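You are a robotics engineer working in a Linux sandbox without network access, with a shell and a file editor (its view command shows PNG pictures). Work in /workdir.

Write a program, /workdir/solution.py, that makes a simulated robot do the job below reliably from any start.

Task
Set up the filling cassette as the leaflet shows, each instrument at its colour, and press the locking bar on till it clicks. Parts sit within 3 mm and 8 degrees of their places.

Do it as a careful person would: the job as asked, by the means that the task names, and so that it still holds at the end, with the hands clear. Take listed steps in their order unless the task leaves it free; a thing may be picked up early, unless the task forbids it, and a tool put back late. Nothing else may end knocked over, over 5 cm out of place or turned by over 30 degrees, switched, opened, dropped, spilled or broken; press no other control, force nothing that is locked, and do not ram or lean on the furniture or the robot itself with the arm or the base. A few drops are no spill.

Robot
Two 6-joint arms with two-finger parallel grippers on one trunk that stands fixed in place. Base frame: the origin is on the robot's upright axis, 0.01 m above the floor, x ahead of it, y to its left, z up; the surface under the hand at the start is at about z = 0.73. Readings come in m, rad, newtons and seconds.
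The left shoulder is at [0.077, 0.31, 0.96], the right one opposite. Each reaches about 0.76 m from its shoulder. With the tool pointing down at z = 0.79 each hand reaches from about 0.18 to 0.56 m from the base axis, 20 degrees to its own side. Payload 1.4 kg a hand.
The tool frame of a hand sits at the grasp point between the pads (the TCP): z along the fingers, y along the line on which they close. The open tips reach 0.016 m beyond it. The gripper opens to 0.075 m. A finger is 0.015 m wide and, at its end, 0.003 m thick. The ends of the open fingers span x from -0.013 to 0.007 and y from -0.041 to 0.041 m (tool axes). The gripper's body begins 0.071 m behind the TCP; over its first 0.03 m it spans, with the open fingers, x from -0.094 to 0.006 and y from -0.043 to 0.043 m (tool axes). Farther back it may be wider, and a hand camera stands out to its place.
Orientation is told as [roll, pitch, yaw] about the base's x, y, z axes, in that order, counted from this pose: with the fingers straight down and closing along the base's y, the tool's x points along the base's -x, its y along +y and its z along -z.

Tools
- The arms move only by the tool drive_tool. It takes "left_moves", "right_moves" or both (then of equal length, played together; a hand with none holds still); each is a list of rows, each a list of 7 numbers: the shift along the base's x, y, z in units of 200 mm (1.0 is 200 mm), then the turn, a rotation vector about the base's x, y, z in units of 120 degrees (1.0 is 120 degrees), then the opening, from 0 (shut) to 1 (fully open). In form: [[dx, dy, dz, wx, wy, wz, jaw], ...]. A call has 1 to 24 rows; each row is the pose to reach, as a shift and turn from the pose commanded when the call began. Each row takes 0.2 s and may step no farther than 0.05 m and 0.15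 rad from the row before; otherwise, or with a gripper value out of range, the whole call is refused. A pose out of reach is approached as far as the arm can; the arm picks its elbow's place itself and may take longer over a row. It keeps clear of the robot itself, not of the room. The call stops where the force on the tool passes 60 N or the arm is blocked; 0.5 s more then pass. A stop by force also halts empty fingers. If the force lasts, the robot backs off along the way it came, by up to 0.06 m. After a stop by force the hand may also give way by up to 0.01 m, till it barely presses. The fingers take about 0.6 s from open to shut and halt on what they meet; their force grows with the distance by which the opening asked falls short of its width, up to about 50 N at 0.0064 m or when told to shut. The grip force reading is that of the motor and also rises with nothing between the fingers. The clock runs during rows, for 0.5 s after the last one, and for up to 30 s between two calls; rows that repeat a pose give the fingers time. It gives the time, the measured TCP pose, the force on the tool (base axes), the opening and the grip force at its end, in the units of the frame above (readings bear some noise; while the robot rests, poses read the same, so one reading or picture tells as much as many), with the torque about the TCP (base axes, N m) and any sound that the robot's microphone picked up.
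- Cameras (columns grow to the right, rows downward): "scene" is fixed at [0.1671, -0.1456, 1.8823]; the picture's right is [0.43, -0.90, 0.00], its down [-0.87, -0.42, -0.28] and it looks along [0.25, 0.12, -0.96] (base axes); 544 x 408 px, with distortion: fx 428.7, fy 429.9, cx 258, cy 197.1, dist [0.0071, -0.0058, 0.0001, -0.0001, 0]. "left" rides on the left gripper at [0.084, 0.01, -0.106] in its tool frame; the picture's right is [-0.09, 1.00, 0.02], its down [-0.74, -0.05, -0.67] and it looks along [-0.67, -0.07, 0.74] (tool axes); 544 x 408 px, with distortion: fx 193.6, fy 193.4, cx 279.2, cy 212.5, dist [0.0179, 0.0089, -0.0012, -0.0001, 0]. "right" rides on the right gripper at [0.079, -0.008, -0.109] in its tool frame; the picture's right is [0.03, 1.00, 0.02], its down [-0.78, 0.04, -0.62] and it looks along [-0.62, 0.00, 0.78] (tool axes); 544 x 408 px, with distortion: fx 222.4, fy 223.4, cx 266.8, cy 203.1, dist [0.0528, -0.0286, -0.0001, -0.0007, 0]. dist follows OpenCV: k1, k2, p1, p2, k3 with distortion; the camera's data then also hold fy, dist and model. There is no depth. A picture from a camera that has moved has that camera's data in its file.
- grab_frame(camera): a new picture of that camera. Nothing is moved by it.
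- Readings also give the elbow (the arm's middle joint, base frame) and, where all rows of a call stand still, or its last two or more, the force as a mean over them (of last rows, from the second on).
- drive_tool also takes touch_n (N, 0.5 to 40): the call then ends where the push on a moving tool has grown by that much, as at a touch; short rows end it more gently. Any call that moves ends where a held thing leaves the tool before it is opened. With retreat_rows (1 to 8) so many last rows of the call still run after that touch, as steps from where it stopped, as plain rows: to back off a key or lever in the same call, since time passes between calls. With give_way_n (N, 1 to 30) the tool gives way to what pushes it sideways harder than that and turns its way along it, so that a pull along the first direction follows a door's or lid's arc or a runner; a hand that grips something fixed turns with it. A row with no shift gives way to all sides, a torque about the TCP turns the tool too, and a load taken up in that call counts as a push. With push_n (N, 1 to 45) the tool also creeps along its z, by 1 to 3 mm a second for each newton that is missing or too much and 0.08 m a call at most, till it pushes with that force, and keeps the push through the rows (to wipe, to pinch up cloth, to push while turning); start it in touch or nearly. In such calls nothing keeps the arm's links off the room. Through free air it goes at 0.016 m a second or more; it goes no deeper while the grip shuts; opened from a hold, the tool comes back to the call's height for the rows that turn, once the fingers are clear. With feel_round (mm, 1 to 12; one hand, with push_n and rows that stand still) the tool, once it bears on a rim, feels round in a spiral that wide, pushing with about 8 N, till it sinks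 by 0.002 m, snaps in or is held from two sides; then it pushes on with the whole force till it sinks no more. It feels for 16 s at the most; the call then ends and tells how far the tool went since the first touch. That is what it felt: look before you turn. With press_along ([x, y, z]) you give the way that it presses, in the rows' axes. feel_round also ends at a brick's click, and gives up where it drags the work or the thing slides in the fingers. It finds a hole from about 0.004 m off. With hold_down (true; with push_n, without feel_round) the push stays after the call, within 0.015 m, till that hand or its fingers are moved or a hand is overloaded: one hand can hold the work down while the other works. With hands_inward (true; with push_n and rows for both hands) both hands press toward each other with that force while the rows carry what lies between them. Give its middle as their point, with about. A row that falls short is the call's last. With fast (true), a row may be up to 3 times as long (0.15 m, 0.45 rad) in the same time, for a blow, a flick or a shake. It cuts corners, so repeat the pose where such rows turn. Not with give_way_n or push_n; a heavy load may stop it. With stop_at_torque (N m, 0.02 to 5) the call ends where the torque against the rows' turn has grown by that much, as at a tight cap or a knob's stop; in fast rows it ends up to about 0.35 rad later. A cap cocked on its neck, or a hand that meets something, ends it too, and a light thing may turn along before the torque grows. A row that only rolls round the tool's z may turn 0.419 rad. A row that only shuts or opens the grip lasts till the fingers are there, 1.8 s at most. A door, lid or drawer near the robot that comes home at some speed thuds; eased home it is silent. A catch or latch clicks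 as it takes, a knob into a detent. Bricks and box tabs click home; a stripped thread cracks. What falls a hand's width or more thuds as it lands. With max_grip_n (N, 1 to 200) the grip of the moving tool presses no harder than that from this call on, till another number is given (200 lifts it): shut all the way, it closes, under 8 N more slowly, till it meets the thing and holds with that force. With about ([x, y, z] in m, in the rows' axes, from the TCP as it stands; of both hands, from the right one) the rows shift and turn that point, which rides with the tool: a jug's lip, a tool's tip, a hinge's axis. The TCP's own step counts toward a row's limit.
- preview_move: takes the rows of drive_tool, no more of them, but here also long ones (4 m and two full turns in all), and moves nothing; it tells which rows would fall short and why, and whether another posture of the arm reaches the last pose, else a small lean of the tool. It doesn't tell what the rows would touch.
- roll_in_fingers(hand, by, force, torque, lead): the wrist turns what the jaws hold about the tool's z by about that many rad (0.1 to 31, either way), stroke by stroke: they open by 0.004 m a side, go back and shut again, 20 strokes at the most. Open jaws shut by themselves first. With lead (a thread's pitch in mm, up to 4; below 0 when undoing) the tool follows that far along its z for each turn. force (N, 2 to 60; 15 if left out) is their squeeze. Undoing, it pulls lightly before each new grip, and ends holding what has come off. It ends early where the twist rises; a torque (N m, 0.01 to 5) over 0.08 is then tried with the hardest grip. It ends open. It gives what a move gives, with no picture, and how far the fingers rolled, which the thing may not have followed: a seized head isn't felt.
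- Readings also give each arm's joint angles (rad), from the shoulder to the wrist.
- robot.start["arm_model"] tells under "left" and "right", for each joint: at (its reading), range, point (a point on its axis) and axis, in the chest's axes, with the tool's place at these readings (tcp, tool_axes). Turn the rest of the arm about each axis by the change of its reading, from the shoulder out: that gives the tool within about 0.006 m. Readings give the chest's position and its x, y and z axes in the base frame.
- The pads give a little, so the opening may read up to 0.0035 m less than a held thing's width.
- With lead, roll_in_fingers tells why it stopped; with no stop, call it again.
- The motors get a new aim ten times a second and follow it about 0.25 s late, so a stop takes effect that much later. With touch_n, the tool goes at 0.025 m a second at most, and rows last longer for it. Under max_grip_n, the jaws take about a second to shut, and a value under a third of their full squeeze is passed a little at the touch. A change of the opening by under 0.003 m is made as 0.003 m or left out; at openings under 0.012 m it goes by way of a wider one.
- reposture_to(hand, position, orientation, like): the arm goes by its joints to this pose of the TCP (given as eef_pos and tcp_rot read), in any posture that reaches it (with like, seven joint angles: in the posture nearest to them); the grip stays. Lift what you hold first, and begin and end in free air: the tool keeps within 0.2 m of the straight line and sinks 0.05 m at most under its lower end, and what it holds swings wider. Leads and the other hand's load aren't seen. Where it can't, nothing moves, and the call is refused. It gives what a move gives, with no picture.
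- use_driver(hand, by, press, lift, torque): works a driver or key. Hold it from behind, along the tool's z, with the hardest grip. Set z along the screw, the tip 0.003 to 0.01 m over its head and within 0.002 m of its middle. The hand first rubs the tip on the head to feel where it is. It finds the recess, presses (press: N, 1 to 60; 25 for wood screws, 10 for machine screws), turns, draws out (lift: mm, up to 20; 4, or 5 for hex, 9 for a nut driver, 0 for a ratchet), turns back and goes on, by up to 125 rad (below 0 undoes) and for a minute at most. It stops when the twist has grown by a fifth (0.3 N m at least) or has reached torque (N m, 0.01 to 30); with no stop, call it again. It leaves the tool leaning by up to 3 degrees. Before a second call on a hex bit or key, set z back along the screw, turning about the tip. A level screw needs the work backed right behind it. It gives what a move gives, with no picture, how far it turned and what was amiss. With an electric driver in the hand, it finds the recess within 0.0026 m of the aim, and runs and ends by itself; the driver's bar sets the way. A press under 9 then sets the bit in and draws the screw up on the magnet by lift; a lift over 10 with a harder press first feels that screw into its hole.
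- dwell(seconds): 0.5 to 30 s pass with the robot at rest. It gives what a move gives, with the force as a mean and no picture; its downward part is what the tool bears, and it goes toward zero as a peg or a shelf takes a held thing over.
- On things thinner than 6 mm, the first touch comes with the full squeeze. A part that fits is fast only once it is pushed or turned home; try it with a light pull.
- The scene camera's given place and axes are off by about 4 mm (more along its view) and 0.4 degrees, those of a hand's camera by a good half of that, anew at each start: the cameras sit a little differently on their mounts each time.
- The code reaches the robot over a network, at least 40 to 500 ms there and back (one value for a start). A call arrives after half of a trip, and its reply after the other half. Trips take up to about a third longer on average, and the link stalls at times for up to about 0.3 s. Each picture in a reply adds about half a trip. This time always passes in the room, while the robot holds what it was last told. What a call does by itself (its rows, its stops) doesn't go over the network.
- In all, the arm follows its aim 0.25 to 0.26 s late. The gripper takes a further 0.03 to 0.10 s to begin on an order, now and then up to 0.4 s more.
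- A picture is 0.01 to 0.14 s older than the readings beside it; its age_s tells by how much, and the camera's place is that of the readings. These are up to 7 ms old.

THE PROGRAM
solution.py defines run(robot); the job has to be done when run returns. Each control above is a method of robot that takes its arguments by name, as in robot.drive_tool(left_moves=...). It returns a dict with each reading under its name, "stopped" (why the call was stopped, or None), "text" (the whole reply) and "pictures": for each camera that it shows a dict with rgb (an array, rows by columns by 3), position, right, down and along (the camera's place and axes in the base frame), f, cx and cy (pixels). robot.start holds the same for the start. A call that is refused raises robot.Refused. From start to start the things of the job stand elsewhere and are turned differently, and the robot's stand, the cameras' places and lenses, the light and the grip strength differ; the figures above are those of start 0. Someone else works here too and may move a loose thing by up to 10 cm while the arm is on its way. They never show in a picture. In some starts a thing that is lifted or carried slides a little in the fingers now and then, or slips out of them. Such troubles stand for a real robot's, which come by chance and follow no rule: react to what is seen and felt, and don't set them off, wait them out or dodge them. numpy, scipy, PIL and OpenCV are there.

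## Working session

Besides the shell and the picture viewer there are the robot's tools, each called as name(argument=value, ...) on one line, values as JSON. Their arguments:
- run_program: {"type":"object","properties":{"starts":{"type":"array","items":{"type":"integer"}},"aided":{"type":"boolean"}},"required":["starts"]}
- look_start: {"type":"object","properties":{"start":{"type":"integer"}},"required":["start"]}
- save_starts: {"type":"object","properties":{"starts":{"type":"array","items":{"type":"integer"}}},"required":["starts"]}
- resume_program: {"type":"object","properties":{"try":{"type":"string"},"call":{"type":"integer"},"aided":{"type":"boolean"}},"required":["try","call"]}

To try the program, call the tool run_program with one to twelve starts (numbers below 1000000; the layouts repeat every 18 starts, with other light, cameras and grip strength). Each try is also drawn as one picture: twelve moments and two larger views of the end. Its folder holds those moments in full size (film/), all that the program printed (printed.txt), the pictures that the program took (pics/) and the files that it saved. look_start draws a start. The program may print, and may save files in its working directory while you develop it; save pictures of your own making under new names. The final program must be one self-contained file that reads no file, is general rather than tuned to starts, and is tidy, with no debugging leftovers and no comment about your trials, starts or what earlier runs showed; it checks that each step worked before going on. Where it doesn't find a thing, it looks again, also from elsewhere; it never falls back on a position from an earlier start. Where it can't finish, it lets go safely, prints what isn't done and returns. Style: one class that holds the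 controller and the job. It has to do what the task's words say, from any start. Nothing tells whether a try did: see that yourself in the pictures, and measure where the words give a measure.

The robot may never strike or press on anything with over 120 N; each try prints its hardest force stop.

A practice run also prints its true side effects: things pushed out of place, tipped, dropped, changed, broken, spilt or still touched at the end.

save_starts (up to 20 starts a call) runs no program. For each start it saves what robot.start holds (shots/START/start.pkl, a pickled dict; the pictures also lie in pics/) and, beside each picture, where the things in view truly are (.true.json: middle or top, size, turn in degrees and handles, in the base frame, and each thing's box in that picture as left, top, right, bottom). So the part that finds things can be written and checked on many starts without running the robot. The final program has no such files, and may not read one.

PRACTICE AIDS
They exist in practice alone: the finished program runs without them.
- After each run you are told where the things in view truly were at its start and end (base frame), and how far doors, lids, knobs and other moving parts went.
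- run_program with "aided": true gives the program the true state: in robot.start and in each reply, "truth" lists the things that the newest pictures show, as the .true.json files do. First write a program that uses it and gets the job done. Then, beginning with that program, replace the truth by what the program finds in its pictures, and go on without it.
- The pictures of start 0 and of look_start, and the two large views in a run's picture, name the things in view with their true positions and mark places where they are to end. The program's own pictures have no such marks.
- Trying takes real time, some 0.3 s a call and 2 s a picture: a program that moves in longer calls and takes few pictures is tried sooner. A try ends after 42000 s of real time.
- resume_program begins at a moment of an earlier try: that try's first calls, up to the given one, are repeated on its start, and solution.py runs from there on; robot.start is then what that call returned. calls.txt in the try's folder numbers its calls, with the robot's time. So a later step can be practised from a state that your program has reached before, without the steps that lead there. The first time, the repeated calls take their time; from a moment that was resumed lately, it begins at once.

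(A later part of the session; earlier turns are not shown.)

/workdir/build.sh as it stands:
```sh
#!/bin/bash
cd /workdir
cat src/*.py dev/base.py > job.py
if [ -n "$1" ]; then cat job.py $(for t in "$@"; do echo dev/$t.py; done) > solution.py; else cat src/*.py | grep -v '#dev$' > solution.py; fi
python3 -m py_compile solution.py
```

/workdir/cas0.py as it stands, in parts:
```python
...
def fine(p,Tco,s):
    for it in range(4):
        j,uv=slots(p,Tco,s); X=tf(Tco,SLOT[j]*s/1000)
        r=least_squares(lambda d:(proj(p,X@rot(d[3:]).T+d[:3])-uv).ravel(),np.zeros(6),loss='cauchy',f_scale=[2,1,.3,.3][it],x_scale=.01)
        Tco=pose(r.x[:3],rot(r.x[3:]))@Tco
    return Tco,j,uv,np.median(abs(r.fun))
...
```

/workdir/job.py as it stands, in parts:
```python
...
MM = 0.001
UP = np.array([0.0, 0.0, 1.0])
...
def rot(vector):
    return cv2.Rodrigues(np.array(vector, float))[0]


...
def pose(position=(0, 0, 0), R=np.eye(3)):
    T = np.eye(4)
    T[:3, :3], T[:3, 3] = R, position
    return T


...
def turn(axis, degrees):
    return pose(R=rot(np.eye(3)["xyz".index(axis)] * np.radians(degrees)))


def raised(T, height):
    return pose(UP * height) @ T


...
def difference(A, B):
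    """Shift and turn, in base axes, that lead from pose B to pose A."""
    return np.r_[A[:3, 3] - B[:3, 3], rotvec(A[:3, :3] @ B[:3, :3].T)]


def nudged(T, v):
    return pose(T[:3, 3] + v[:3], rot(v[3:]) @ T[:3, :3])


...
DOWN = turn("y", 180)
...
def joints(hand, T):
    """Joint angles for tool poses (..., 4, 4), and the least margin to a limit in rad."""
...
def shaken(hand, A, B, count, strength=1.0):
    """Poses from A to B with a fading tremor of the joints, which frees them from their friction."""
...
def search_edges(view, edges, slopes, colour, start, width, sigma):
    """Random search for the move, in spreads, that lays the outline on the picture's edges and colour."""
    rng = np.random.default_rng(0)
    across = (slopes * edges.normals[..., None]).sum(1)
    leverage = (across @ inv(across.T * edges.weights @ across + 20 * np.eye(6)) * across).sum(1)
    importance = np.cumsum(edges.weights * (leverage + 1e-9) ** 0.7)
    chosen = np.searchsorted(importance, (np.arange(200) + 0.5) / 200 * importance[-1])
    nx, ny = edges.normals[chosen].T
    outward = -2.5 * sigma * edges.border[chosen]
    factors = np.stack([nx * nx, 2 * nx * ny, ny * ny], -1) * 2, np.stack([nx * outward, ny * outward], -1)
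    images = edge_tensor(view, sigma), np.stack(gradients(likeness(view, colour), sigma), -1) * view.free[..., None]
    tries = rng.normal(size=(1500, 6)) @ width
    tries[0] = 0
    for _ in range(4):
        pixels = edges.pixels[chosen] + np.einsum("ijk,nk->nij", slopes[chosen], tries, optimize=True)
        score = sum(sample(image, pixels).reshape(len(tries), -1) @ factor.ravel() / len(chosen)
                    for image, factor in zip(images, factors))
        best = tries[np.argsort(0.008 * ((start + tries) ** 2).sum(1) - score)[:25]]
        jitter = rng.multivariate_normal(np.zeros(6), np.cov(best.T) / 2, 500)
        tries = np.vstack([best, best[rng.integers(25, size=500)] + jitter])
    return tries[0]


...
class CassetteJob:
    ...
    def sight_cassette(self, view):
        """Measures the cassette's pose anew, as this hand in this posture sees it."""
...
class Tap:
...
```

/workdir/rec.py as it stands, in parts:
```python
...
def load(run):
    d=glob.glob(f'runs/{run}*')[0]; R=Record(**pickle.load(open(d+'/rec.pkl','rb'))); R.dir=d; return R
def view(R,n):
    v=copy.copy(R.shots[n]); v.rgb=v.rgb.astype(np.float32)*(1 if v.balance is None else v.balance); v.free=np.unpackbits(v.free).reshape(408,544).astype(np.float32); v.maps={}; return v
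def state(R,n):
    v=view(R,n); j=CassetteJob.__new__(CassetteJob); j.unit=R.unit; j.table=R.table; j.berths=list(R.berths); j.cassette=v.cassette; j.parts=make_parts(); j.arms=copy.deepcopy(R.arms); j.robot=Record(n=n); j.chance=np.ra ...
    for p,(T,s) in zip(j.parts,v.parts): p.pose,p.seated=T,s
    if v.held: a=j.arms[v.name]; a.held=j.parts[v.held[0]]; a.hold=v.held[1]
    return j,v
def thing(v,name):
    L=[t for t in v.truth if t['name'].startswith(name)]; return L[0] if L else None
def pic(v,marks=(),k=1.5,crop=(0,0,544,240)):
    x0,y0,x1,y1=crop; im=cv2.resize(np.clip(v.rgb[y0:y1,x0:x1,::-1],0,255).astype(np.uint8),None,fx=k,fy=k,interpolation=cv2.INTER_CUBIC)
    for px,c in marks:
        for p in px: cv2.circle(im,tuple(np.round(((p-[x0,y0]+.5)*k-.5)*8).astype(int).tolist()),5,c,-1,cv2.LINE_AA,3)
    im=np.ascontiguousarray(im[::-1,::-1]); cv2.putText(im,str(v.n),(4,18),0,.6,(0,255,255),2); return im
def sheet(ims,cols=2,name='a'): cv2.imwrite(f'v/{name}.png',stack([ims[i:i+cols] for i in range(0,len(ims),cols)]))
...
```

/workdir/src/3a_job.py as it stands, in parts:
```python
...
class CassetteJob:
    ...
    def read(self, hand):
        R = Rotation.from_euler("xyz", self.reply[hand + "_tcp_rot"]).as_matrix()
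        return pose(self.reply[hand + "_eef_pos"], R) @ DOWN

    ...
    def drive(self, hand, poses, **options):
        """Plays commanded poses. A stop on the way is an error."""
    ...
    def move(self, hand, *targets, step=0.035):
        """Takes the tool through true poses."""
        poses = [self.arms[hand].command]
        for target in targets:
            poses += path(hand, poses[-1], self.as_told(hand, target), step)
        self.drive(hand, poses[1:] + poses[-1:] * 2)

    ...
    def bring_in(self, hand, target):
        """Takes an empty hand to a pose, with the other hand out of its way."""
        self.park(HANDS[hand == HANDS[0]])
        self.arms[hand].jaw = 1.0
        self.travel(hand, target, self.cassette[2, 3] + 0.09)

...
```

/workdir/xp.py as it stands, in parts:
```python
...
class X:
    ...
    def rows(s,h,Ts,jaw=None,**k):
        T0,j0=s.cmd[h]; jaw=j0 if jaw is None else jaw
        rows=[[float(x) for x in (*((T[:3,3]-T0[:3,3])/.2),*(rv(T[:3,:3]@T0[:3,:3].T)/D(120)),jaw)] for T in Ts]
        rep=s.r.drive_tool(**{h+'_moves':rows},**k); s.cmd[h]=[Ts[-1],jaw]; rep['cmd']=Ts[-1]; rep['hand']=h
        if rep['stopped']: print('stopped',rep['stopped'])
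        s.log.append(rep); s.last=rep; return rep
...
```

```bash
cd /workdir && python3 -c "
from rec import *
R=load('008')
ns=[min(R.shots,key=lambda m:abs(m-n)) for n in (64,170,474,590,692,708)]
sheet([pic(view(R,n),k=1.15,crop=(0,0,544,300)) for n in ns],2)
"
```

```text
(no output)
```

View /workdir/v/a.png

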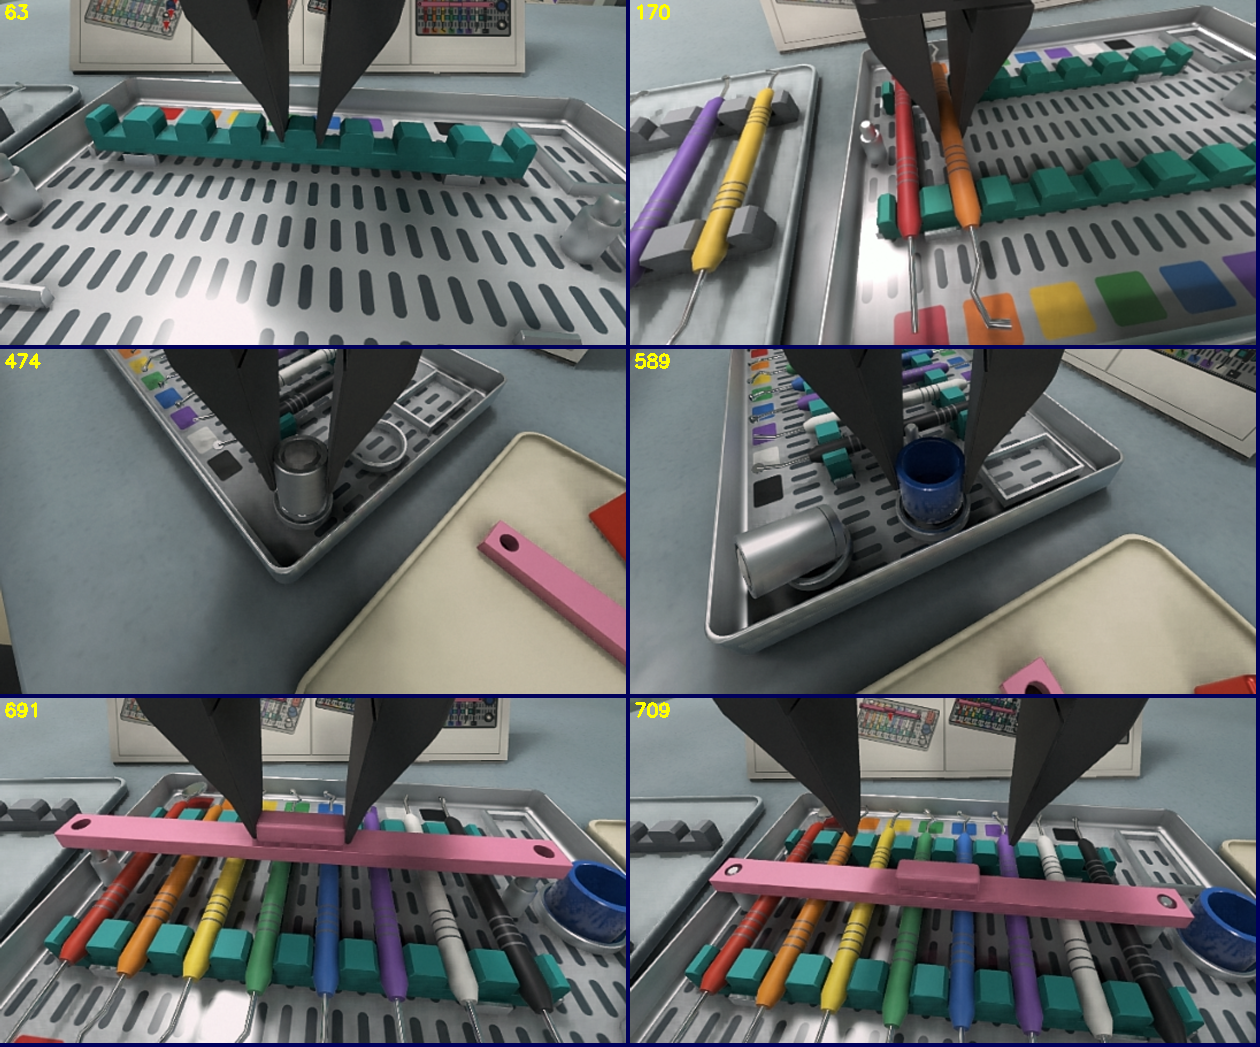

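```bash
cd /workdir && cat > a1.py <<'E'
from rec import *
import job
job.log=lambda *a:None
R=load('008'); rows=[]
for n in sorted(R.shots):
    if not R.shots[n].held or n>456: continue
    j,v=state(R,n)
    if not j.sight_cassette(v): continue
    rows.append((n,v.name,v.command,v.told,j.cassette,v.tool))
pickle.dump(rows,open('a1.pkl','wb'))
E
python3 a1.py; cat > a2.py <<'E'
from rec import *
R=load('008'); rows=pickle.load(open('a1.pkl','rb'))
C0=R.shots[min(n for n in R.shots if n>38)].cassette
last=None
for n,h,cmd,told,C,tool in rows:
    if not 150<n<300: continue
    true=C0@inv(C)@tool
    qc,qr,qt,qm=[joints(h,T)[0]*1e3 for T in (cmd,told,true,tool)]
    s=f'{n} {h[0]} '
    if last and n-last[0]==2: s+=f'dc {np.round(qc-last[1]).astype(int)}'
    print(s.ljust(38),'r-c',str(np.round(qr-qc).astype(int)).ljust(26),'t-m',str(np.round(qt-qm).astype(int)).ljust(26),difference(told,cmd)[:3]*1e3,difference(true,tool)[:3]*1e3)
    last=(n,qc)
E
python3 a2.py
```

```text
166 l                                  r-c [-5 -4  3 -4  3 -6]        t-m [ 1 -3  4 -3  1 -1]        [-0.6 -2.9  1. ] [0.1 0.4 0.4]
168 l dc [  6  37  -1 -24   0  11]     r-c [ 1  2 -4  4  2 -2]        t-m [ 0 -2  4 -3  1 -1]        [ 0.2 -0.1  0.1] [-0.4 -0.2  0.2]
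170 l dc [ -4  -6   8 -11   0  -3]     r-c [ 0  0  7 -2  0  2]        t-m [ 3 -1  5 -4  1 -1]        [-1.7  1.  -1.2] [ 0.1  1.2 -0.6]
172 l dc [ -2   1 -10   7   1  -3]     r-c [ 1  0 -2  2  0  2]        t-m [ 2 -1  2 -2  1 -1]        [0.3 0.5 0.4] [ 0.2  0.6 -0.1]
174 l dc [ 0 -1  6  0  2 -2]           r-c [ 0 -4  9 -2  2 -1]        t-m [ 2  0  3 -3  1 -1]        [-1.8  0.5 -0.4] [-0.1  0.8 -0.6]
176 l dc [ 1  3 -9  6 -1  2]           r-c [ 0  1 -2 -2  3 -2]        t-m [ 2 -1  2 -2  1 -1]        [ 0.7 -0.9  0.2] [ 0.3  0.7 -0. ]
178 l dc [ 0 -3  7  1 -1  1]           r-c [ 2 -2  2  0  2  0]        t-m [-2 -1  2 -2  0 -2]        [0.  0.5 0.6] [-0.4 -0.7 -0.1]
180 l dc [  0  23  15 -41  -1  -2]     r-c [-1 -7  7 -4  2  0]        t-m [ 3 -1  2 -2  1  0]        [-0.4 -0.8  1.5] [0.5 0.9 0.2]
196 l                                  r-c [ -1 -17  25 -12   5   2]  t-m [ 0 -2  3 -2 -1 -1]        [-3.   0.2  1.5] [-0.2 -0.1  0.2]
198 l dc [  3  46 -20 -18  -4  -5]     r-c [-2 -4  1  3 -2  1]        t-m [-1 -1  1 -2  0 -1]        [-0.6 -0.2  1.6] [-0.  -0.5 -0.1]
200 l dc [  0 -20  36 -25   2  -4]     r-c [ 1 -2 11 -2  2 -1]        t-m [ 0  0  4 -3  0 -1]        [-2.3  1.7 -1.3] [-0.4  0.2 -0.9]
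202 l dc [ -2   1 -14   8  -1   1]     r-c [ 0 -1  4 -1  2  2]        t-m [ 4  0  2 -3  0  0]        [-1.2  0.3 -0.6] [ 0.6  1.4 -0.6]
204 l dc [-2 -2  4  0 -1 -2]           r-c [-2 -3 15 -5  2  0]        t-m [ 2  1  1 -2  0  0]        [-3.3  0.7 -1.8] [ 0.3  0.9 -0.9]
206 l dc [ 1 -1 -4  0 -1  1]           r-c [-2 -3  6 -1 -1 -1]        t-m [ 3  0  1 -3  0  0]        [-1.6 -0.2 -0.2] [ 1.   1.1 -0.3]
208 l dc [ 0  1  4 -1  2  0]           r-c [-2 -2  6 -5  1  0]        t-m [ 3 -1  3 -3  0  0]        [-0.9 -0.6 -0.4] [ 0.5  1.1 -0.1]
210 l dc [  1  27   7 -29   2   0]     r-c [ 0 -3  1 -1 -1  0]        t-m [ 0  0  2 -2  1  0]        [0.4 0.2 0.9] [-0.2 -0.1 -0.3]
228 l                                  r-c [  2 -10   9  -3   7   9]  t-m [-1 -2  3 -2 -2 -1]        [-0.5  0.7  2.3] [-0.2  0.   0.2]
230 l dc [  0  44 -12 -22  -2  -9]     r-c [ 0 -6  8 -2  0  0]        t-m [-1 -2  4 -3 -2 -2]        [-1.1  0.9  0.5] [-0.3  0.2 -0.1]
232 l dc [ 2 -4  0 -2  7  9]           r-c [-2 -1  2 -1 -1  3]        t-m [ 3 -1  4 -5 -1 -1]        [-0.8 -0.3 -0.1] [ 0.6  1.2 -0.7]
234 l dc [-1 -3  3  1 -1 -4]           r-c [ 0 -3  8 -8  3 -1]        t-m [-1 -1  5 -5 -2 -2]        [-0.4 -0.4 -0.3] [-0.4 -0.1 -0.6]
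236 l dc [ 1  2 -4  6 -2  2]           r-c [  0  -9  14 -12   2   0]  t-m [ 1 -1  4 -5 -1 -1]        [-0.6 -0.1  0.6] [ 0.4  0.4 -0.4]
238 l dc [ -1  27  10 -35  -1  -1]     r-c [ 1 -8  3  1  3  0]        t-m [ 0 -2  3 -3 -1 -1]        [ 0.2 -0.2  2.9] [0.3 0.2 0.2]
254 l                                  r-c [-3 -4 -5  7 -2  1]        t-m [ 4 -2  4 -4 -1 -1]        [-0.3 -0.9  2.7] [ 1.1  1.6 -0.3]
256 l dc [ -2  25  18 -38   2  -5]     r-c [-1 -2  7 -4  2  1]        t-m [ 2  1  2 -3  0  0]        [-1.3 -0.2 -0.6] [ 0.6  0.9 -0.8]
258 l dc [ -2 -12   7  -8 -12  -1]     r-c [ 0  0 -4  1 -1 -3]        t-m [ 2  0 -1 -1 -1  0]        [ 0.9 -0.6  1.1] [1.  0.7 0.1]
260 l dc [ 0  1  7 -2  5  2]           r-c [-3 -3  6 -5 -2  1]        t-m [ 4  1  1 -3 -1  0]        [-0.8 -0.7 -0.3] [ 1.   1.4 -0.7]
262 l dc [ 0  1 -6  3  0 -2]           r-c [ 1  0  1 -1  2  2]        t-m [ 0  1  1 -3 -1  0]        [-0.1  0.2 -0.3] [ 0.3 -0.2 -0.6]
264 l dc [  1  23  10 -32   0  -1]     r-c [ 0 -5 10 -8  1  1]        t-m [ 0  1  0 -2  0  0]        [-0.6  0.2 -0.2] [ 0.2  0.  -0.7]
280 l                                  r-c [ -2 -18  32 -16   4  -3]  t-m [ 0 -1  2 -1 -1 -1]        [-3.3  0.1  0.8] [-0.   0.3 -0.2]
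282 l dc [ -1  31   3 -42 -11  -3]     r-c [ 0 -3 17 -9  4 -1]        t-m [ 0  4  0 -1 -1  1]        [-2.8  0.7 -2.5] [-0.3  0.3 -1.8]
284 l dc [ -4 -24  27 -18  -7  -3]     r-c [ 0 -3  8  1  0  2]        t-m [ 3  3  0  0 -1  0]        [-1.8  1.1 -0.4] [ 0.6  1.3 -1.1]
286 l dc [ -4  -5  17 -17  -1  -3]     r-c [  0   2 -10   6  -1   2]  t-m [ 5  2 -1 -1 -1  1]        [ 1.2 -0.7  1.8] [ 1.5  1.9 -0.6]
288 l dc [-3 -3 17 -7  1 -2]           r-c [-2 -7  6  0 -1 -2]        t-m [ 3  0  2 -3 -2  0]        [-1.  -0.2  1.6] [ 1.   1.4 -0.6]
290 l dc [  2   6 -10   5   1   4]     r-c [ 0 -1  3  1 -1  1]        t-m [ 0  3 -2  0 -1  0]        [-0.9  0.7 -0.4] [ 0.1  0.2 -0.8]
292 l dc [ 2 -1 -3  2  2 -1]           r-c [ -2  -4  17 -10   3  -2]  t-m [ 5  4 -2  0  0  0]        [-2.7 -0.2 -1.9] [ 1.2  1.9 -1.3]
295 l                                  r-c [ 0 -2  1 -1 -2  4]        t-m [ 3  3 -3  0  0  0]        [0.2 0.5 0.4] [ 0.9  0.9 -0.9]
```

```bash
cd /workdir && for r in runs/*; do echo $r $(ls $r | tr '\n' ' ') $(wc -l < $r/calls.txt); done; tail -45 runs/006_start16/solution.py; head -c 1500 runs/006_start16/printed.txt; cat xp.py | head -30
```

```text
runs/002_start0 pics
runs/003_start3 calls.txt film film.png log.pkl pics printed.txt solution.py 34
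runs/005_start1 calls.txt film film.png log.pkl pics printed.txt solution.py 147
runs/005_start16 calls.txt film film.png log.pkl pics printed.txt solution.py 147
runs/005_start7 calls.txt film film.png log.pkl pics printed.txt solution.py 147
runs/006_start16 calls.txt film film.png log.pkl o.txt pics printed.txt solution.py 93
runs/007_start16 calls.txt film film.png log.txt model.pkl pics printed.txt solution.py 165
runs/008_start1 calls.txt film film.png log.txt pics printed.txt rec.pkl solution.py 781
import sys; sys.path.insert(0,'/workdir')
from xp import *
np.set_printoptions(precision=1,suppress=True,linewidth=170)
def run(robot):
    x=X(robot); h='right'; out=open('o.txt','w')
    x.go('left',pose([.25,.47,.97],ori(0,0,0)))
    T0=pose([.40,-.1,.80],ori(0,0,1.57))
    x.go(h,pose([0,0,.1])@T0); x.go(h,T0)
    def show(tag,r):
        T=read(h,r); C=x.cmd[h][0]
        print(tag,(C[:3,3]-T0[:3,3])*1e3,(T[:3,3]-T0[:3,3])*1e3,rv(T[:3,:3]@T0[:3,:3].T)*1e3,((ik(h,C)-canon(h,r[h+'_joint angles']))*1e3).round(),r[h+'_contact_force'],file=out)
    show('a',x.last); x.pic(h)
    for i in range(2): show('hold',x.go(h,T0))
    x.last=robot.dwell(seconds=3); show('dwell',x.last); x.pic(h)
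    for ax in range(3):
        for d in [1,2,3,5,4,3,2,0]:
            show('s',x.go(h,pose(np.eye(3)[ax]*d/1e3)@T0)); x.pic(h)
    rng=np.random.default_rng(0)
    for i in range(6):
        T=pose(rng.normal(size=3)*.003)@T0; q=ik(h,T); a=np.array([4,7,10,10,8,6])*1e-3
        show('dith',x.rows(h,[fk(h,q+a*(1.3*(1-k/10))*(-1)**k) for k in range(11) for _ in range(2)])); x.pic(h)
    T0=pose([.40,-.1,.78],ori(0,0,1.57)); x.go(h,pose([0,0,.08])@x.cmd[h][0]); x.go(h,pose([0,0,.06])@T0); x.go(h,T0)
    for d in range(14,50,4): show('z',x.go(h,pose([0,0,-d/1e3])@T0)); x.pic(h,'z')
    x.go(h,T0)
    r=x.go(h,pose([0,0,-.05])@T0,touch_n=5); show('t',r); print(r['text'][:600],file=out)
    show('t0',x.rows(h,[x.cmd[h][0]])); show('t0',x.go(h,pose([0,0,.02])@x.cmd[h][0]))
    x.save()
stopped stopped in row 2 (right hand): the force on the tool changed by as much as was asked; the commanded pose now lies on the row's line, as far along as the tool got
import pickle
from kin import *
D=np.radians
class X:
    def __init__(s,robot):
        s.r=robot; s.log=[]; s.last=robot.start; s.pics=[]
        s.cmd={h:[read(h,robot.start),1.0] for h in('left','right')}
    def rows(s,h,Ts,jaw=None,**k):
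        T0,j0=s.cmd[h]; jaw=j0 if jaw is None else jaw
        rows=[[float(x) for x in (*((T[:3,3]-T0[:3,3])/.2),*(rv(T[:3,:3]@T0[:3,:3].T)/D(120)),jaw)] for T in Ts]
        rep=s.r.drive_tool(**{h+'_moves':rows},**k); s.cmd[h]=[Ts[-1],jaw]; rep['cmd']=Ts[-1]; rep['hand']=h
        if rep['stopped']: print('stopped',rep['stopped'])
        s.log.append(rep); s.last=rep; return rep
    def go(s,h,T,jaw=None,**k):
        T0=s.cmd[h][0]; d=T[:3,3]-T0[:3,3]; w=rv(T[:3,:3]@T0[:3,:3].T)
        n=int(max(1,np.ceil(np.linalg.norm(d)/0.04),np.ceil(np.linalg.norm(w)/0.14)))
        return s.rows(h,[pose(T0[:3,3]+d*i/n,rot(w*i/n)@T0[:3,:3]) for i in range(1,n+1)],jaw,**k)
    def pic(s,c,tag=''):
        p=s.r.grab_frame(camera=c)['pictures'][c]; p['cam']=c; p['read']={k:v for k,v in s.last.items() if k!='pictures'}; p['tag']=tag; s.pics.append(p); return p
    def save(s): pickle.dump((s.log,s.pics),open('log.pkl','wb'))bash: runs/002_start0/calls.txt: No such file or directory
```

```bash
cd /workdir && head -36 runs/006_start16/o.txt | tr -s ' ' ; tail -28 runs/005_start1/solution.py
```

```text
a [0. 0. 0.] [0.3 0.2 0.7] [ 7. -2. -12.] [ 2. 3. -0. 2. 5. -9.] [-1.1, -0.9, 2.7]
hold [0. 0. 0.] [0.3 0.1 0.7] [ 7. -0. -12.] [ 2. 3. -0. 2. 5. -9.] [-1.0, -0.7, 1.5]
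hold [0. 0. 0.] [0.3 0.1 0.7] [ 7. -0. -12.] [ 2. 3. -0. 2. 5. -9.] [-0.4, -0.2, 1.2]
dwell [0. 0. 0.] [0.3 0.1 0.7] [ 7. -0. -12.] [ 2. 3. -0. 2. 5. -9.] [-0.7, -0.3, 1.7]
s [1. 0. 0.] [0.3 0.1 0.7] [ 7. -0. -12.] [ 1. 5. -5. 5. 5. -10.] [-0.9, -0.6, 1.7]
s [2. 0. 0.] [2.3 0.2 0.5] [ 7. -2. -10.] [ 4. 3. -3. 6. 5. -8.] [-3.9, -2.1, -0.6]
s [3. 0. 0.] [3.4 0.8 1.1] [ 9. -3.1 -10. ] [ 0. 4. 1. 4. 5. -10.] [-3.9, -2.2, 1.8]
s [5. 0. 0.] [5.5 0.9 0.4] [ 9. -3.1 -10. ] [ 2. 3. -2. 6. 5. -8.] [-5.4, -2.8, 1.0]
s [4. 0. 0.] [5. 1.3 0.7] [ 7. -3. -10.] [ 1. -0. 4. 3. 5. -7.] [-2.5, -2.3, 1.6]
s [3. 0. 0.] [ 3.4 1.1 -0.5] [ 5. -0. -8.] [ 0. -3. 2. 2. 5. -6.] [2.0, 0.8, 0.7]
s [2. 0. 0.] [ 2. 0.4 -1. ] [ 4. 3. -6.] [ 2. -4. 4. -0. 5. -4.] [3.3, 1.6, -0.6]
s [0. 0. 0.] [-0.3 -0.4 0.2] [ 3. 4. -5.] [ 2. -0. 2. -3. 5. -2.] [5.2, 4.2, -2.1]
s [0. 1. 0.] [0.9 1. 0.7] [ 5. 2. -5.] [ 3. -0. 3. -1. 5. -2.] [-2.3, -1.0, -0.8]
s [0. 2. 0.] [0.4 1.6 0.5] [ 5. 2. -3.] [ 3. 2. -0. 1. 5. 0.] [-0.2, -0.7, -0.6]
s [0. 3. 0.] [0. 2.1 0.5] [ 5. 2. -1.] [ 3. 4. -4. 2. 5. 2.] [-1.2, -0.7, -0.4]
s [0. 5. 0.] [1. 4.4 1.2] [ 7. -2. 1.] [ 4. 6. -4. 3. 5. 4.] [-3.7, -2.7, 0.6]
s [0. 4. 0.] [1.4 4. 1.1] [ 9. -4. -1.] [ 3. 4. -1. 4. 5. 2.] [1.6, 0.9, 1.0]
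s [0. 3. 0.] [0.4 3. 0.8] [ 5. -0. -2.] [ 3. 2. -1. 2. 5. 0.] [1.3, 0.7, 0.3]
s [0. 2. 0.] [-0.7 1.8 -0.2] [ 4. 4. -3.] [ 1. 2. -2. 1. 5. -2.] [3.3, 2.1, -0.5]
s [0. 0. 0.] [-1.1 -0.1 0.1] [ 2. 5. -6.] [ 1. -0. -0. -3. 5. -6.] [3.7, 3.3, -2.0]
s [0. 0. 1.] [-0.3 -0.5 1.1] [ 3. 3. -8.] [ 2. 1. -2. 0. 5. -6.] [4.2, 3.7, -1.5]
s [0. 0. 2.] [-0.6 0.1 2.1] [ 5. 2. -6.] [ 1. 3. -5. 3. 5. -6.] [2.4, 1.3, -1.3]
s [0. 0. 3.] [-0.6 0.1 2. ] [ 5. 2. -6.] [ 1. 1. -6. 7. 5. -6.] [2.9, 3.5, -0.2]
s [0. 0. 5.] [-0.9 -0.2 3.7] [ 5. 2. -6.] [ 2. 1. -9. 8. 5. -6.] [1.4, 1.2, -2.2]
s [0. 0. 4.] [0.2 0.2 3.9] [ 7. -0. -6.] [ 2. 2. -3. 5. 5. -6.] [-2.2, -1.5, -1.0]
s [0. 0. 3.] [0.1 0.5 3.8] [ 7. -0. -6.] [ 1. 4. -2. 4. 5. -6.] [-3.3, -1.6, 0.3]
s [0. 0. 2.] [0.3 0. 3.6] [ 7. -0. -8.] [ 2. 5. -1. 0. 5. -6.] [-1.0, -0.5, 1.2]
s [0. 0. 0.] [0.3 0.3 2.2] [ 7. -0. -6.] [ 1. 5. 2. -3. 5. -6.] [-0.9, -0.6, 2.2]
dith [ 0.4 -0.4 1.9] [1.1 0.3 2.5] [ 2. -1. -1.] [ 0. -1. 4. 0. 2. -1.] [-2.0, -2.7, 0.1]
dith [ 0.3 -1.6 1.1] [-0.1 -1.8 0.4] [-3. 2. -2.] [-1. -3. 3. -3. -2. -3.] [3.7, 2.0, -0.5]
dith [ 3.9 2.8 -2.1] [ 4.6 2.8 -1.3] [0. 0. 1.] [ 1. 1. 2. -3. -0. 1.] [3.8, 2.7, 0.5]
dith [-3.8 -1.9 0.1] [-3.8 -1.9 -0.8] [ 2. -0. 1.] [ 1. -1. -1. 4. 2. 0.] [-1.6, -1.8, 0.4]
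dith [-7. -0.7 -3.7] [-6.6 -0.9 -3.7] [2. 0. 3.] [ 1. 2. -1. 1. -0. 3.] [-2.1, -1.0, -0.2]
dith [-2.2 -1.6 -0.9] [-3. -2.2 -1.2] [-2. 0. -1.] [-1. 2. -5. 1. -2. -2.] [0.5, -0.4, 0.0]
z [ 0. 0. -14.] [ 0. -0.9 -12.9] [-0. -3. -3.] [ 1. 8. -7. 5. -2. -2.] [-0.7, -0.3, 2.5]
z [ 0. 0. -18.] [ -1. -1.8 -16.6] [-0. -3. -4.] [ 1. 10. -13. 6. -2. -2.] [-1.4, 0.0, 1.4]
import sys; sys.path.insert(0,'/workdir')
from xp import *
def run(robot):
    x=X(robot); rng=np.random.default_rng(1)
    c=np.array([t for t in robot.start['truth'] if t['name']=='filling cassette'][0]['centre'])
    park={'left':pose([.25,.47,.97],ori(0,0,0)),'right':pose([.25,-.47,.97],ori(0,0,0))}
    for h in park: x.go(h,park[h])
    x.pic('scene')
    for h in park:
        Ts=[]
        while len(Ts)<30:
            R=ori(*D([rng.uniform(-25,25),rng.uniform(-30,15),rng.uniform(-110,110)]))
            aim=c+[rng.uniform(-.05,.05),rng.uniform(-.12,.12),-.015]
            d=R@[-.3,0,.95]; cam=aim-d*rng.uniform(.15,.3)
            T=pose(cam-R@[.08,0,-.11],R); q=ik(h,T)
            if q is None or q[2]<.6 or T[2,3]<c[2]+.07 or T[0,3]>c[0]+.1 or (T@[-.1,0,-.07,1])[0]>c[0]+.17: continue
            Ts.append((q[5],T))
        Ts.sort(key=lambda a:a[0])
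        for _,T in Ts:
            x.go(h,T); x.pic(h,'cal')
        x.go(h,pose([c[0]-.05,c[1],.9],ori(0,-.2,0)))
        for j in [1,.6,.4,.2,0]:
            x.go(h,x.cmd[h][0],j); x.pic(h,'jaw')
        x.go(h,park[h],1)
    x.save()
```

```bash
cd /workdir && cat > dev/fine.py <<'E'
def run(robot):
    tap = Tap(robot); j = CassetteJob(tap); rng = np.random.default_rng(0); out = []
    for hand, p in (('left', (.46, .03, .83)), ('right', (.40, -.15, .83))):
        T0 = pose(p) @ turn('z', 5) @ turn('y', -10) @ DOWN
        j.bring_in(hand, raised(T0, .04)); arm = j.arms[hand]
        def note(tag, T): out.append((hand, tag, T, arm.command, j.read(hand), j.reply['clock'], j.reply[hand + '_contact_force'], j.reply[hand + '_torque']))
        def loop(tag, T, n, gain, rows):
            for i in range(n):
                j.drive(hand, [nudged(arm.command, gain * difference(T, j.read(hand)))] * rows); note((tag, i + 1), T)
        for trial in range(3):
            for tag, gain, rows in (('a', 1, 1), ('b', .6, 1)):
                T = pose(rng.normal(size=3) * .003) @ T0
                j.move(hand, raised(T, .03), T, step=.015); note((tag, 0), T)
                loop(tag, T, 5, gain, rows)
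                d = np.r_[rng.normal(size=2) * .0015, 0, rng.normal(size=3) * .004]; T = nudged(T, d)
                j.drive(hand, [nudged(arm.command, d)]); note((tag + 's', 0), T)
                loop(tag + 's', T, 3, gain, rows)
                for k in range(3):
                    T = raised(T, -.003); j.drive(hand, [raised(arm.command, -.003)]); note((tag + 'd', k), T)
            for tag, strength, count, rep in (('p', 1, 10, 2), ('q', 2, 10, 2), ('r', 2, 12, 1), ('s', 3, 12, 1)):
                T = pose(rng.normal(size=3) * .003) @ T0
                j.move(hand, raised(T, .03), T, step=.015)
                j.drive(hand, shaken(hand, T, T, count, strength)[::3 - rep]); note((tag, 0), T)
        j.move(hand, raised(T0, .04))
    pickle.dump(out, open('fine.pkl', 'wb'))
E
./build.sh fine
```

```text
(no output)
```

run_program(starts=[1,7,16], aided=true)

```text
start 1: the program crashed; ended at 49 s after 36 calls; force stops 0; side effects: none; picture: runs/009_start1/film.png
truly, at the start (base frame, m): filling cassette middle [0.46, -0.003, 0.75], turned -88.0 degrees; silicone rail middle [0.384, -0.33, 0.748], turned 97.0 degrees; silicone rail middle [0.421, -0.307, 0.748], turned -79.0 degrees; red mirror middle [0.417, 0.267, 0.753], turned -72.0 degrees; orange explorer middle [0.391, 0.35, 0.753], turned -72.0 degrees; yellow pocket probe middle [0.435, 0.212, 0.753], turned -72.0 degrees; green excavator middle [0.374, 0.405, 0.753], turned -72.0 degrees; blue plugger middle [0.4, 0.322, 0.753], turned -72.0 degrees; purple burnisher middle [0.426, 0.239, 0.753], turned -72.0 degrees; white liner applicator middle [0.383, 0.377, 0.753], turned -72.0 degrees; black composite paddle middle [0.409, 0.294, 0.753], turned -72.0 degrees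; red bur stand middle [0.516, -0.221, 0.757], turned 158.0 degrees; liner cup middle [0.506, -0.295, 0.752], turned 143.0 degrees; pellet holder middle [0.528, -0.386, 0.755], turned 120.0 degrees; locking bar middle [0.47, -0.311, 0.748], turned 95.0 degrees; cream fittings tray middle [0.454, -0.312, 0.737], turned -85.0 degrees
truly, at the end (base frame, m): filling cassette middle [0.46, -0.003, 0.75], turned -88.0 degrees; silicone rail middle [0.384, -0.33, 0.748], turned 97.0 degrees; silicone rail middle [0.421, -0.307, 0.748], turned -79.0 degrees; red mirror middle [0.417, 0.267, 0.753], turned -72.0 degrees; orange explorer middle [0.391, 0.35, 0.753], turned -72.0 degrees; yellow pocket probe middle [0.435, 0.212, 0.753], turned -72.0 degrees; green excavator middle [0.374, 0.405, 0.753], turned -72.0 degrees; blue plugger middle [0.4, 0.322, 0.753], turned -72.0 degrees; purple burnisher middle [0.426, 0.239, 0.753], turned -72.0 degrees; white liner applicator middle [0.383, 0.377, 0.753], turned -72.0 degrees; black composite paddle middle [0.409, 0.294, 0.753], turned -72.0 degrees; red bur stand middle [0.516, -0.221, 0.757], turned 158.0 degrees; liner cup middle [0.506, -0.295, 0.752], turned 143.0 degrees; pellet holder middle [0.528, -0.386, 0.755], turned 120.0 degrees; locking bar middle [0.47, -0.311, 0.748], turned 95.0 degrees; cassette leaflet middle [0.717, -0.029, 0.865], turned -90.0 degrees
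Traceback (most recent call last):
  File "solution.py", line 1347, in run
    j.drive(hand, shaken(hand, T, T, count, strength)[::3 - rep]); note((tag, 0), T)
    ~~~~~~~^^^^^^^^^^^^^^^^^^^^^^^^^^^^^^^^^^^^^^^^^^^^^^^^^^^^^^
  File "solution.py", line 808, in drive
    self.reply = self.robot.drive_tool(**{hand + "_moves": rows}, **options)
                 ~~~~~~~~~~~~~~~~~~~~~^^^^^^^^^^^^^^^^^^^^^^^^^^^^^^^^^^^^^^
  File "solution.py", line 1312, in f
    r = getattr(s.r, name)(**k); s.n += 1; s.rec.append((name, k, r))
Refused: row 2 steps farther than a row can; nothing moved

start 7: the program crashed; ended at 49 s after 36 calls; force stops 0; side effects: none; picture: runs/009_start7/film.png
truly, at the start (base frame, m): filling cassette middle [0.358, 0.003, 0.761], turned -87.0 degrees; silicone rail middle [0.311, -0.283, 0.759], turned 91.0 degrees; silicone rail middle [0.355, -0.279, 0.759], turned 87.0 degrees; red mirror middle [0.393, 0.281, 0.764], turned -85.0 degrees; orange explorer middle [0.396, 0.253, 0.764], turned -85.0 degrees; yellow pocket probe middle [0.398, 0.225, 0.764], turned -85.0 degrees; green excavator middle [0.381, 0.421, 0.764], turned -85.0 degrees; blue plugger middle [0.388, 0.338, 0.764], turned -85.0 degrees; purple burnisher middle [0.386, 0.366, 0.764], turned -85.0 degrees; white liner applicator middle [0.383, 0.393, 0.764], turned -85.0 degrees; black composite paddle middle [0.391, 0.309, 0.764], turned -85.0 degrees; red bur stand middle [0.456, -0.222, 0.768], turned 116.0 degrees; liner cup middle [0.442, -0.269, 0.763], turned 9.0 degrees; pellet holder middle [0.446, -0.388, 0.767], turned -39.0 degrees; locking bar middle [0.382, -0.286, 0.759], turned -94.0 degrees; cream fittings tray middle [0.385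, -0.3, 0.749], turned -91.0 degrees
truly, at the end (base frame, m): filling cassette middle [0.358, 0.003, 0.761], turned -87.0 degrees; silicone rail middle [0.311, -0.283, 0.759], turned 91.0 degrees; silicone rail middle [0.355, -0.279, 0.759], turned 87.0 degrees; red mirror middle [0.393, 0.281, 0.764], turned -85.0 degrees; orange explorer middle [0.396, 0.253, 0.764], turned -85.0 degrees; yellow pocket probe middle [0.398, 0.225, 0.764], turned -85.0 degrees; green excavator middle [0.381, 0.421, 0.764], turned -85.0 degrees; blue plugger middle [0.388, 0.338, 0.764], turned -85.0 degrees; purple burnisher middle [0.386, 0.366, 0.764], turned -85.0 degrees; white liner applicator middle [0.383, 0.393, 0.764], turned -85.0 degrees; black composite paddle middle [0.391, 0.309, 0.764], turned -85.0 degrees; red bur stand middle [0.456, -0.222, 0.768], turned 116.0 degrees; liner cup middle [0.442, -0.269, 0.763], turned 9.0 degrees; pellet holder middle [0.446, -0.388, 0.767], turned -39.0 degrees; locking bar middle [0.382, -0.286, 0.759], turned -94.0 degrees; cassette leaflet middle [0.664, -0.007, 0.877], turned -94.0 degrees
Traceback (most recent call last):
  File "solution.py", line 1347, in run
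    j.drive(hand, shaken(hand, T, T, count, strength)[::3 - rep]); note((tag, 0), T)
    ~~~~~~~^^^^^^^^^^^^^^^^^^^^^^^^^^^^^^^^^^^^^^^^^^^^^^^^^^^^^^
  File "solution.py", line 808, in drive
    self.reply = self.robot.drive_tool(**{hand + "_moves": rows}, **options)
                 ~~~~~~~~~~~~~~~~~~~~~^^^^^^^^^^^^^^^^^^^^^^^^^^^^^^^^^^^^^^
  File "solution.py", line 1312, in f
    r = getattr(s.r, name)(**k); s.n += 1; s.rec.append((name, k, r))
Refused: row 2 steps farther than a row can; nothing moved

start 16: the program crashed; ended at 51 s after 36 calls; force stops 0; side effects: none; picture: runs/009_start16/film.png
truly, at the start (base frame, m): filling cassette middle [0.393, -0.106, 0.753], turned -88.0 degrees; silicone rail middle [0.305, -0.424, 0.751], turned 91.0 degrees; silicone rail middle [0.347, -0.399, 0.751], turned 93.0 degrees; red mirror middle [0.378, 0.154, 0.756], turned -91.0 degrees; orange explorer middle [0.382, 0.275, 0.756], turned 89.0 degrees; yellow pocket probe middle [0.377, 0.093, 0.756], turned -91.0 degrees; green excavator middle [0.382, 0.306, 0.756], turned -91.0 degrees; blue plugger middle [0.38, 0.215, 0.756], turned -91.0 degrees; purple burnisher middle [0.378, 0.123, 0.756], turned -91.0 degrees; white liner applicator middle [0.381, 0.246, 0.756], turned 89.0 degrees; black composite paddle middle [0.379, 0.184, 0.756], turned -91.0 degrees; red bur stand middle [0.441, -0.352, 0.76], turned 92.0 degrees; liner cup middle [0.458, -0.422, 0.755], turned -148.0 degrees; pellet holder middle [0.448, -0.476, 0.758], turned 180.0 degrees; locking bar middle [0.396, -0.433, 0.751], turned 94.0 degrees; grey drying tray middle [0.38, 0.199, 0.748], turned -91.0 degrees
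truly, at the end (base frame, m): filling cassette middle [0.393, -0.106, 0.753], turned -88.0 degrees; silicone rail middle [0.305, -0.424, 0.751], turned 91.0 degrees; silicone rail middle [0.347, -0.399, 0.751], turned 93.0 degrees; red mirror middle [0.378, 0.154, 0.756], turned -91.0 degrees; orange explorer middle [0.382, 0.275, 0.756], turned 89.0 degrees; yellow pocket probe middle [0.377, 0.093, 0.756], turned -91.0 degrees; green excavator middle [0.382, 0.306, 0.756], turned -91.0 degrees; blue plugger middle [0.38, 0.215, 0.756], turned -91.0 degrees; purple burnisher middle [0.378, 0.123, 0.756], turned -91.0 degrees; white liner applicator middle [0.381, 0.246, 0.756], turned 89.0 degrees; black composite paddle middle [0.379, 0.184, 0.756], turned -91.0 degrees; red bur stand middle [0.441, -0.352, 0.76], turned 92.0 degrees; liner cup middle [0.458, -0.422, 0.755], turned -148.0 degrees; pellet holder middle [0.448, -0.476, 0.758], turned 180.0 degrees; locking bar middle [0.396, -0.433, 0.751], turned 94.0 degrees; grey drying tray middle [0.38, 0.199, 0.748], turned -91.0 degrees
Traceback (most recent call last):
  File "solution.py", line 1347, in run
    j.drive(hand, shaken(hand, T, T, count, strength)[::3 - rep]); note((tag, 0), T)
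    ~~~~~~~^^^^^^^^^^^^^^^^^^^^^^^^^^^^^^^^^^^^^^^^^^^^^^^^^^^^^^
  File "solution.py", line 808, in drive
    self.reply = self.robot.drive_tool(**{hand + "_moves": rows}, **options)
                 ~~~~~~~~~~~~~~~~~~~~~^^^^^^^^^^^^^^^^^^^^^^^^^^^^^^^^^^^^^^
  File "solution.py", line 1312, in f
    r = getattr(s.r, name)(**k); s.n += 1; s.rec.append((name, k, r))
Refused: row 2 steps farther than a row can; nothing moved
```

```bash
cd /workdir && python3 - <<'E'
import re
s=open('dev/fine.py').read()
a=s.index("            for tag, strength"); b=s.index("        j.move(hand, raised(T0, .04))\n    pickle")
s=s[:a]+'''            for tag, v, count, rep in (('x2', (4, 2, 0, 10, 0, 14), 10, 2), ('x1', (5, 2.5, 0, 12, 0, 16), 12, 1), ('p2', (0, 0, 0, 14, 30, 14), 10, 2), ('p1', (0, 0, 0, 18, 40, 18), 12, 1), ('p1s', (0, 0, 0, 18, 40, 18), 6, 1)):
                T = pose(rng.normal(size=3) * .003) @ T0
                j.move(hand, raised(T, .03), T, step=.015)
                Q = rot(UP * joints(hand, T)[0][0]); w = np.r_[Q @ v[:3], Q @ v[3:]] * MM
                j.drive(hand, [nudged(T, w * (1 - k / (count - 1)) * (-1) ** k) for k in range(count) for _ in range(rep)]); note((tag, 0), T)
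'''+s[b:]
s=s.replace('range(3):\n            for tag, gain','range(4):\n            for tag, gain')
open('dev/fine.py','w').write(s)
E
./build.sh fine; python3 -c "
from rec import *
R=load('008')
for name in ('red bur','grey dry','green exc','filling'):
  last=None
  for n in sorted(R.shots):
    t=thing(R.shots[n],name)
    if t and (last is None or norm(np.array(t['centre'])-last)>.004) and n<200: last=np.array(t['centre']); print(name,n,t['centre'],t['yaw'])
"
```

```text
red bur 3 [0.515, -0.25, 0.758] 154.0
grey dry 3 [0.419, 0.316, 0.746] -79.0
green exc 3 [0.399, 0.421, 0.754] -79.0
filling 3 [0.45, 0.002, 0.751] -86.0
```

run_program(starts=[1,16], aided=true)

```text
start 1: the program ran to its end; ended at 418 s after 294 calls; force stops 0; side effects: none; picture: runs/010_start1/film.png
truly, at the start (base frame, m): filling cassette middle [0.45, 0.002, 0.751], turned -86.0 degrees; silicone rail middle [0.385, -0.34, 0.749], turned 97.0 degrees; silicone rail middle [0.416, -0.331, 0.749], turned -79.0 degrees; red mirror middle [0.427, 0.271, 0.754], turned -79.0 degrees; orange explorer middle [0.41, 0.362, 0.754], turned -79.0 degrees; yellow pocket probe middle [0.439, 0.211, 0.754], turned -79.0 degrees; green excavator middle [0.399, 0.421, 0.754], turned -79.0 degrees; blue plugger middle [0.416, 0.332, 0.754], turned -79.0 degrees; purple burnisher middle [0.433, 0.241, 0.754], turned -79.0 degrees; white liner applicator middle [0.405, 0.391, 0.754], turned -79.0 degrees; black composite paddle middle [0.422, 0.301, 0.754], turned -79.0 degrees; red bur stand middle [0.515, -0.25, 0.758], turned 154.0 degrees; liner cup middle [0.506, -0.304, 0.753], turned 144.0 degrees; pellet holder middle [0.529, -0.395, 0.756], turned 120.0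 degrees; locking bar middle [0.471, -0.321, 0.749], turned 95.0 degrees; cream fittings tray middle [0.455, -0.322, 0.738], turned -85.0 degrees
truly, at the end (base frame, m): filling cassette middle [0.45, 0.002, 0.751], turned -86.0 degrees; silicone rail middle [0.385, -0.34, 0.749], turned 97.0 degrees; silicone rail middle [0.416, -0.331, 0.749], turned -79.0 degrees; red mirror middle [0.427, 0.271, 0.754], turned -79.0 degrees; orange explorer middle [0.41, 0.362, 0.754], turned -79.0 degrees; yellow pocket probe middle [0.439, 0.211, 0.754], turned -79.0 degrees; green excavator middle [0.399, 0.421, 0.754], turned -79.0 degrees; blue plugger middle [0.416, 0.332, 0.754], turned -79.0 degrees; purple burnisher middle [0.433, 0.241, 0.754], turned -79.0 degrees; white liner applicator middle [0.405, 0.391, 0.754], turned -79.0 degrees; black composite paddle middle [0.422, 0.301, 0.754], turned -79.0 degrees; red bur stand middle [0.515, -0.25, 0.758], turned 154.0 degrees; liner cup middle [0.506, -0.304, 0.753], turned 144.0 degrees; pellet holder middle [0.529, -0.395, 0.756], turned 120.0 degrees; locking bar middle [0.471, -0.321, 0.749], turned 95.0 degrees; cream fittings tray middle [0.455, -0.322, 0.738], turned -85.0 degrees

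start 16: the program ran to its end; ended at 426 s after 294 calls; force stops 0; side effects: none; picture: runs/010_start16/film.png
truly, at the start (base frame, m): filling cassette middle [0.393, -0.106, 0.753], turned -88.0 degrees; silicone rail middle [0.305, -0.424, 0.751], turned 91.0 degrees; silicone rail middle [0.347, -0.399, 0.751], turned 93.0 degrees; red mirror middle [0.378, 0.154, 0.756], turned -91.0 degrees; orange explorer middle [0.382, 0.275, 0.756], turned 89.0 degrees; yellow pocket probe middle [0.377, 0.093, 0.756], turned -91.0 degrees; green excavator middle [0.382, 0.306, 0.756], turned -91.0 degrees; blue plugger middle [0.38, 0.215, 0.756], turned -91.0 degrees; purple burnisher middle [0.378, 0.123, 0.756], turned -91.0 degrees; white liner applicator middle [0.381, 0.246, 0.756], turned 89.0 degrees; black composite paddle middle [0.379, 0.184, 0.756], turned -91.0 degrees; red bur stand middle [0.441, -0.352, 0.76], turned 92.0 degrees; liner cup middle [0.458, -0.422, 0.755], turned -148.0 degrees; pellet holder middle [0.448, -0.476, 0.758], turned 180.0 degrees; locking bar middle [0.396, -0.433, 0.751], turned 94.0 degrees; grey drying tray middle [0.38, 0.199, 0.748], turned -91.0 degrees
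truly, at the end (base frame, m): filling cassette middle [0.393, -0.106, 0.753], turned -88.0 degrees; silicone rail middle [0.305, -0.424, 0.751], turned 91.0 degrees; silicone rail middle [0.347, -0.399, 0.751], turned 93.0 degrees; red mirror middle [0.378, 0.154, 0.756], turned -91.0 degrees; orange explorer middle [0.382, 0.275, 0.756], turned 89.0 degrees; yellow pocket probe middle [0.377, 0.093, 0.756], turned -91.0 degrees; green excavator middle [0.382, 0.306, 0.756], turned -91.0 degrees; blue plugger middle [0.38, 0.215, 0.756], turned -91.0 degrees; purple burnisher middle [0.378, 0.123, 0.756], turned -91.0 degrees; white liner applicator middle [0.381, 0.246, 0.756], turned 89.0 degrees; black composite paddle middle [0.379, 0.184, 0.756], turned -91.0 degrees; red bur stand middle [0.441, -0.352, 0.76], turned 92.0 degrees; liner cup middle [0.458, -0.422, 0.755], turned -148.0 degrees; pellet holder middle [0.448, -0.476, 0.758], turned 180.0 degrees; locking bar middle [0.396, -0.433, 0.751], turned 94.0 degrees; cassette leaflet middle [0.692, -0.117, 0.867], turned -79.0 degrees
```

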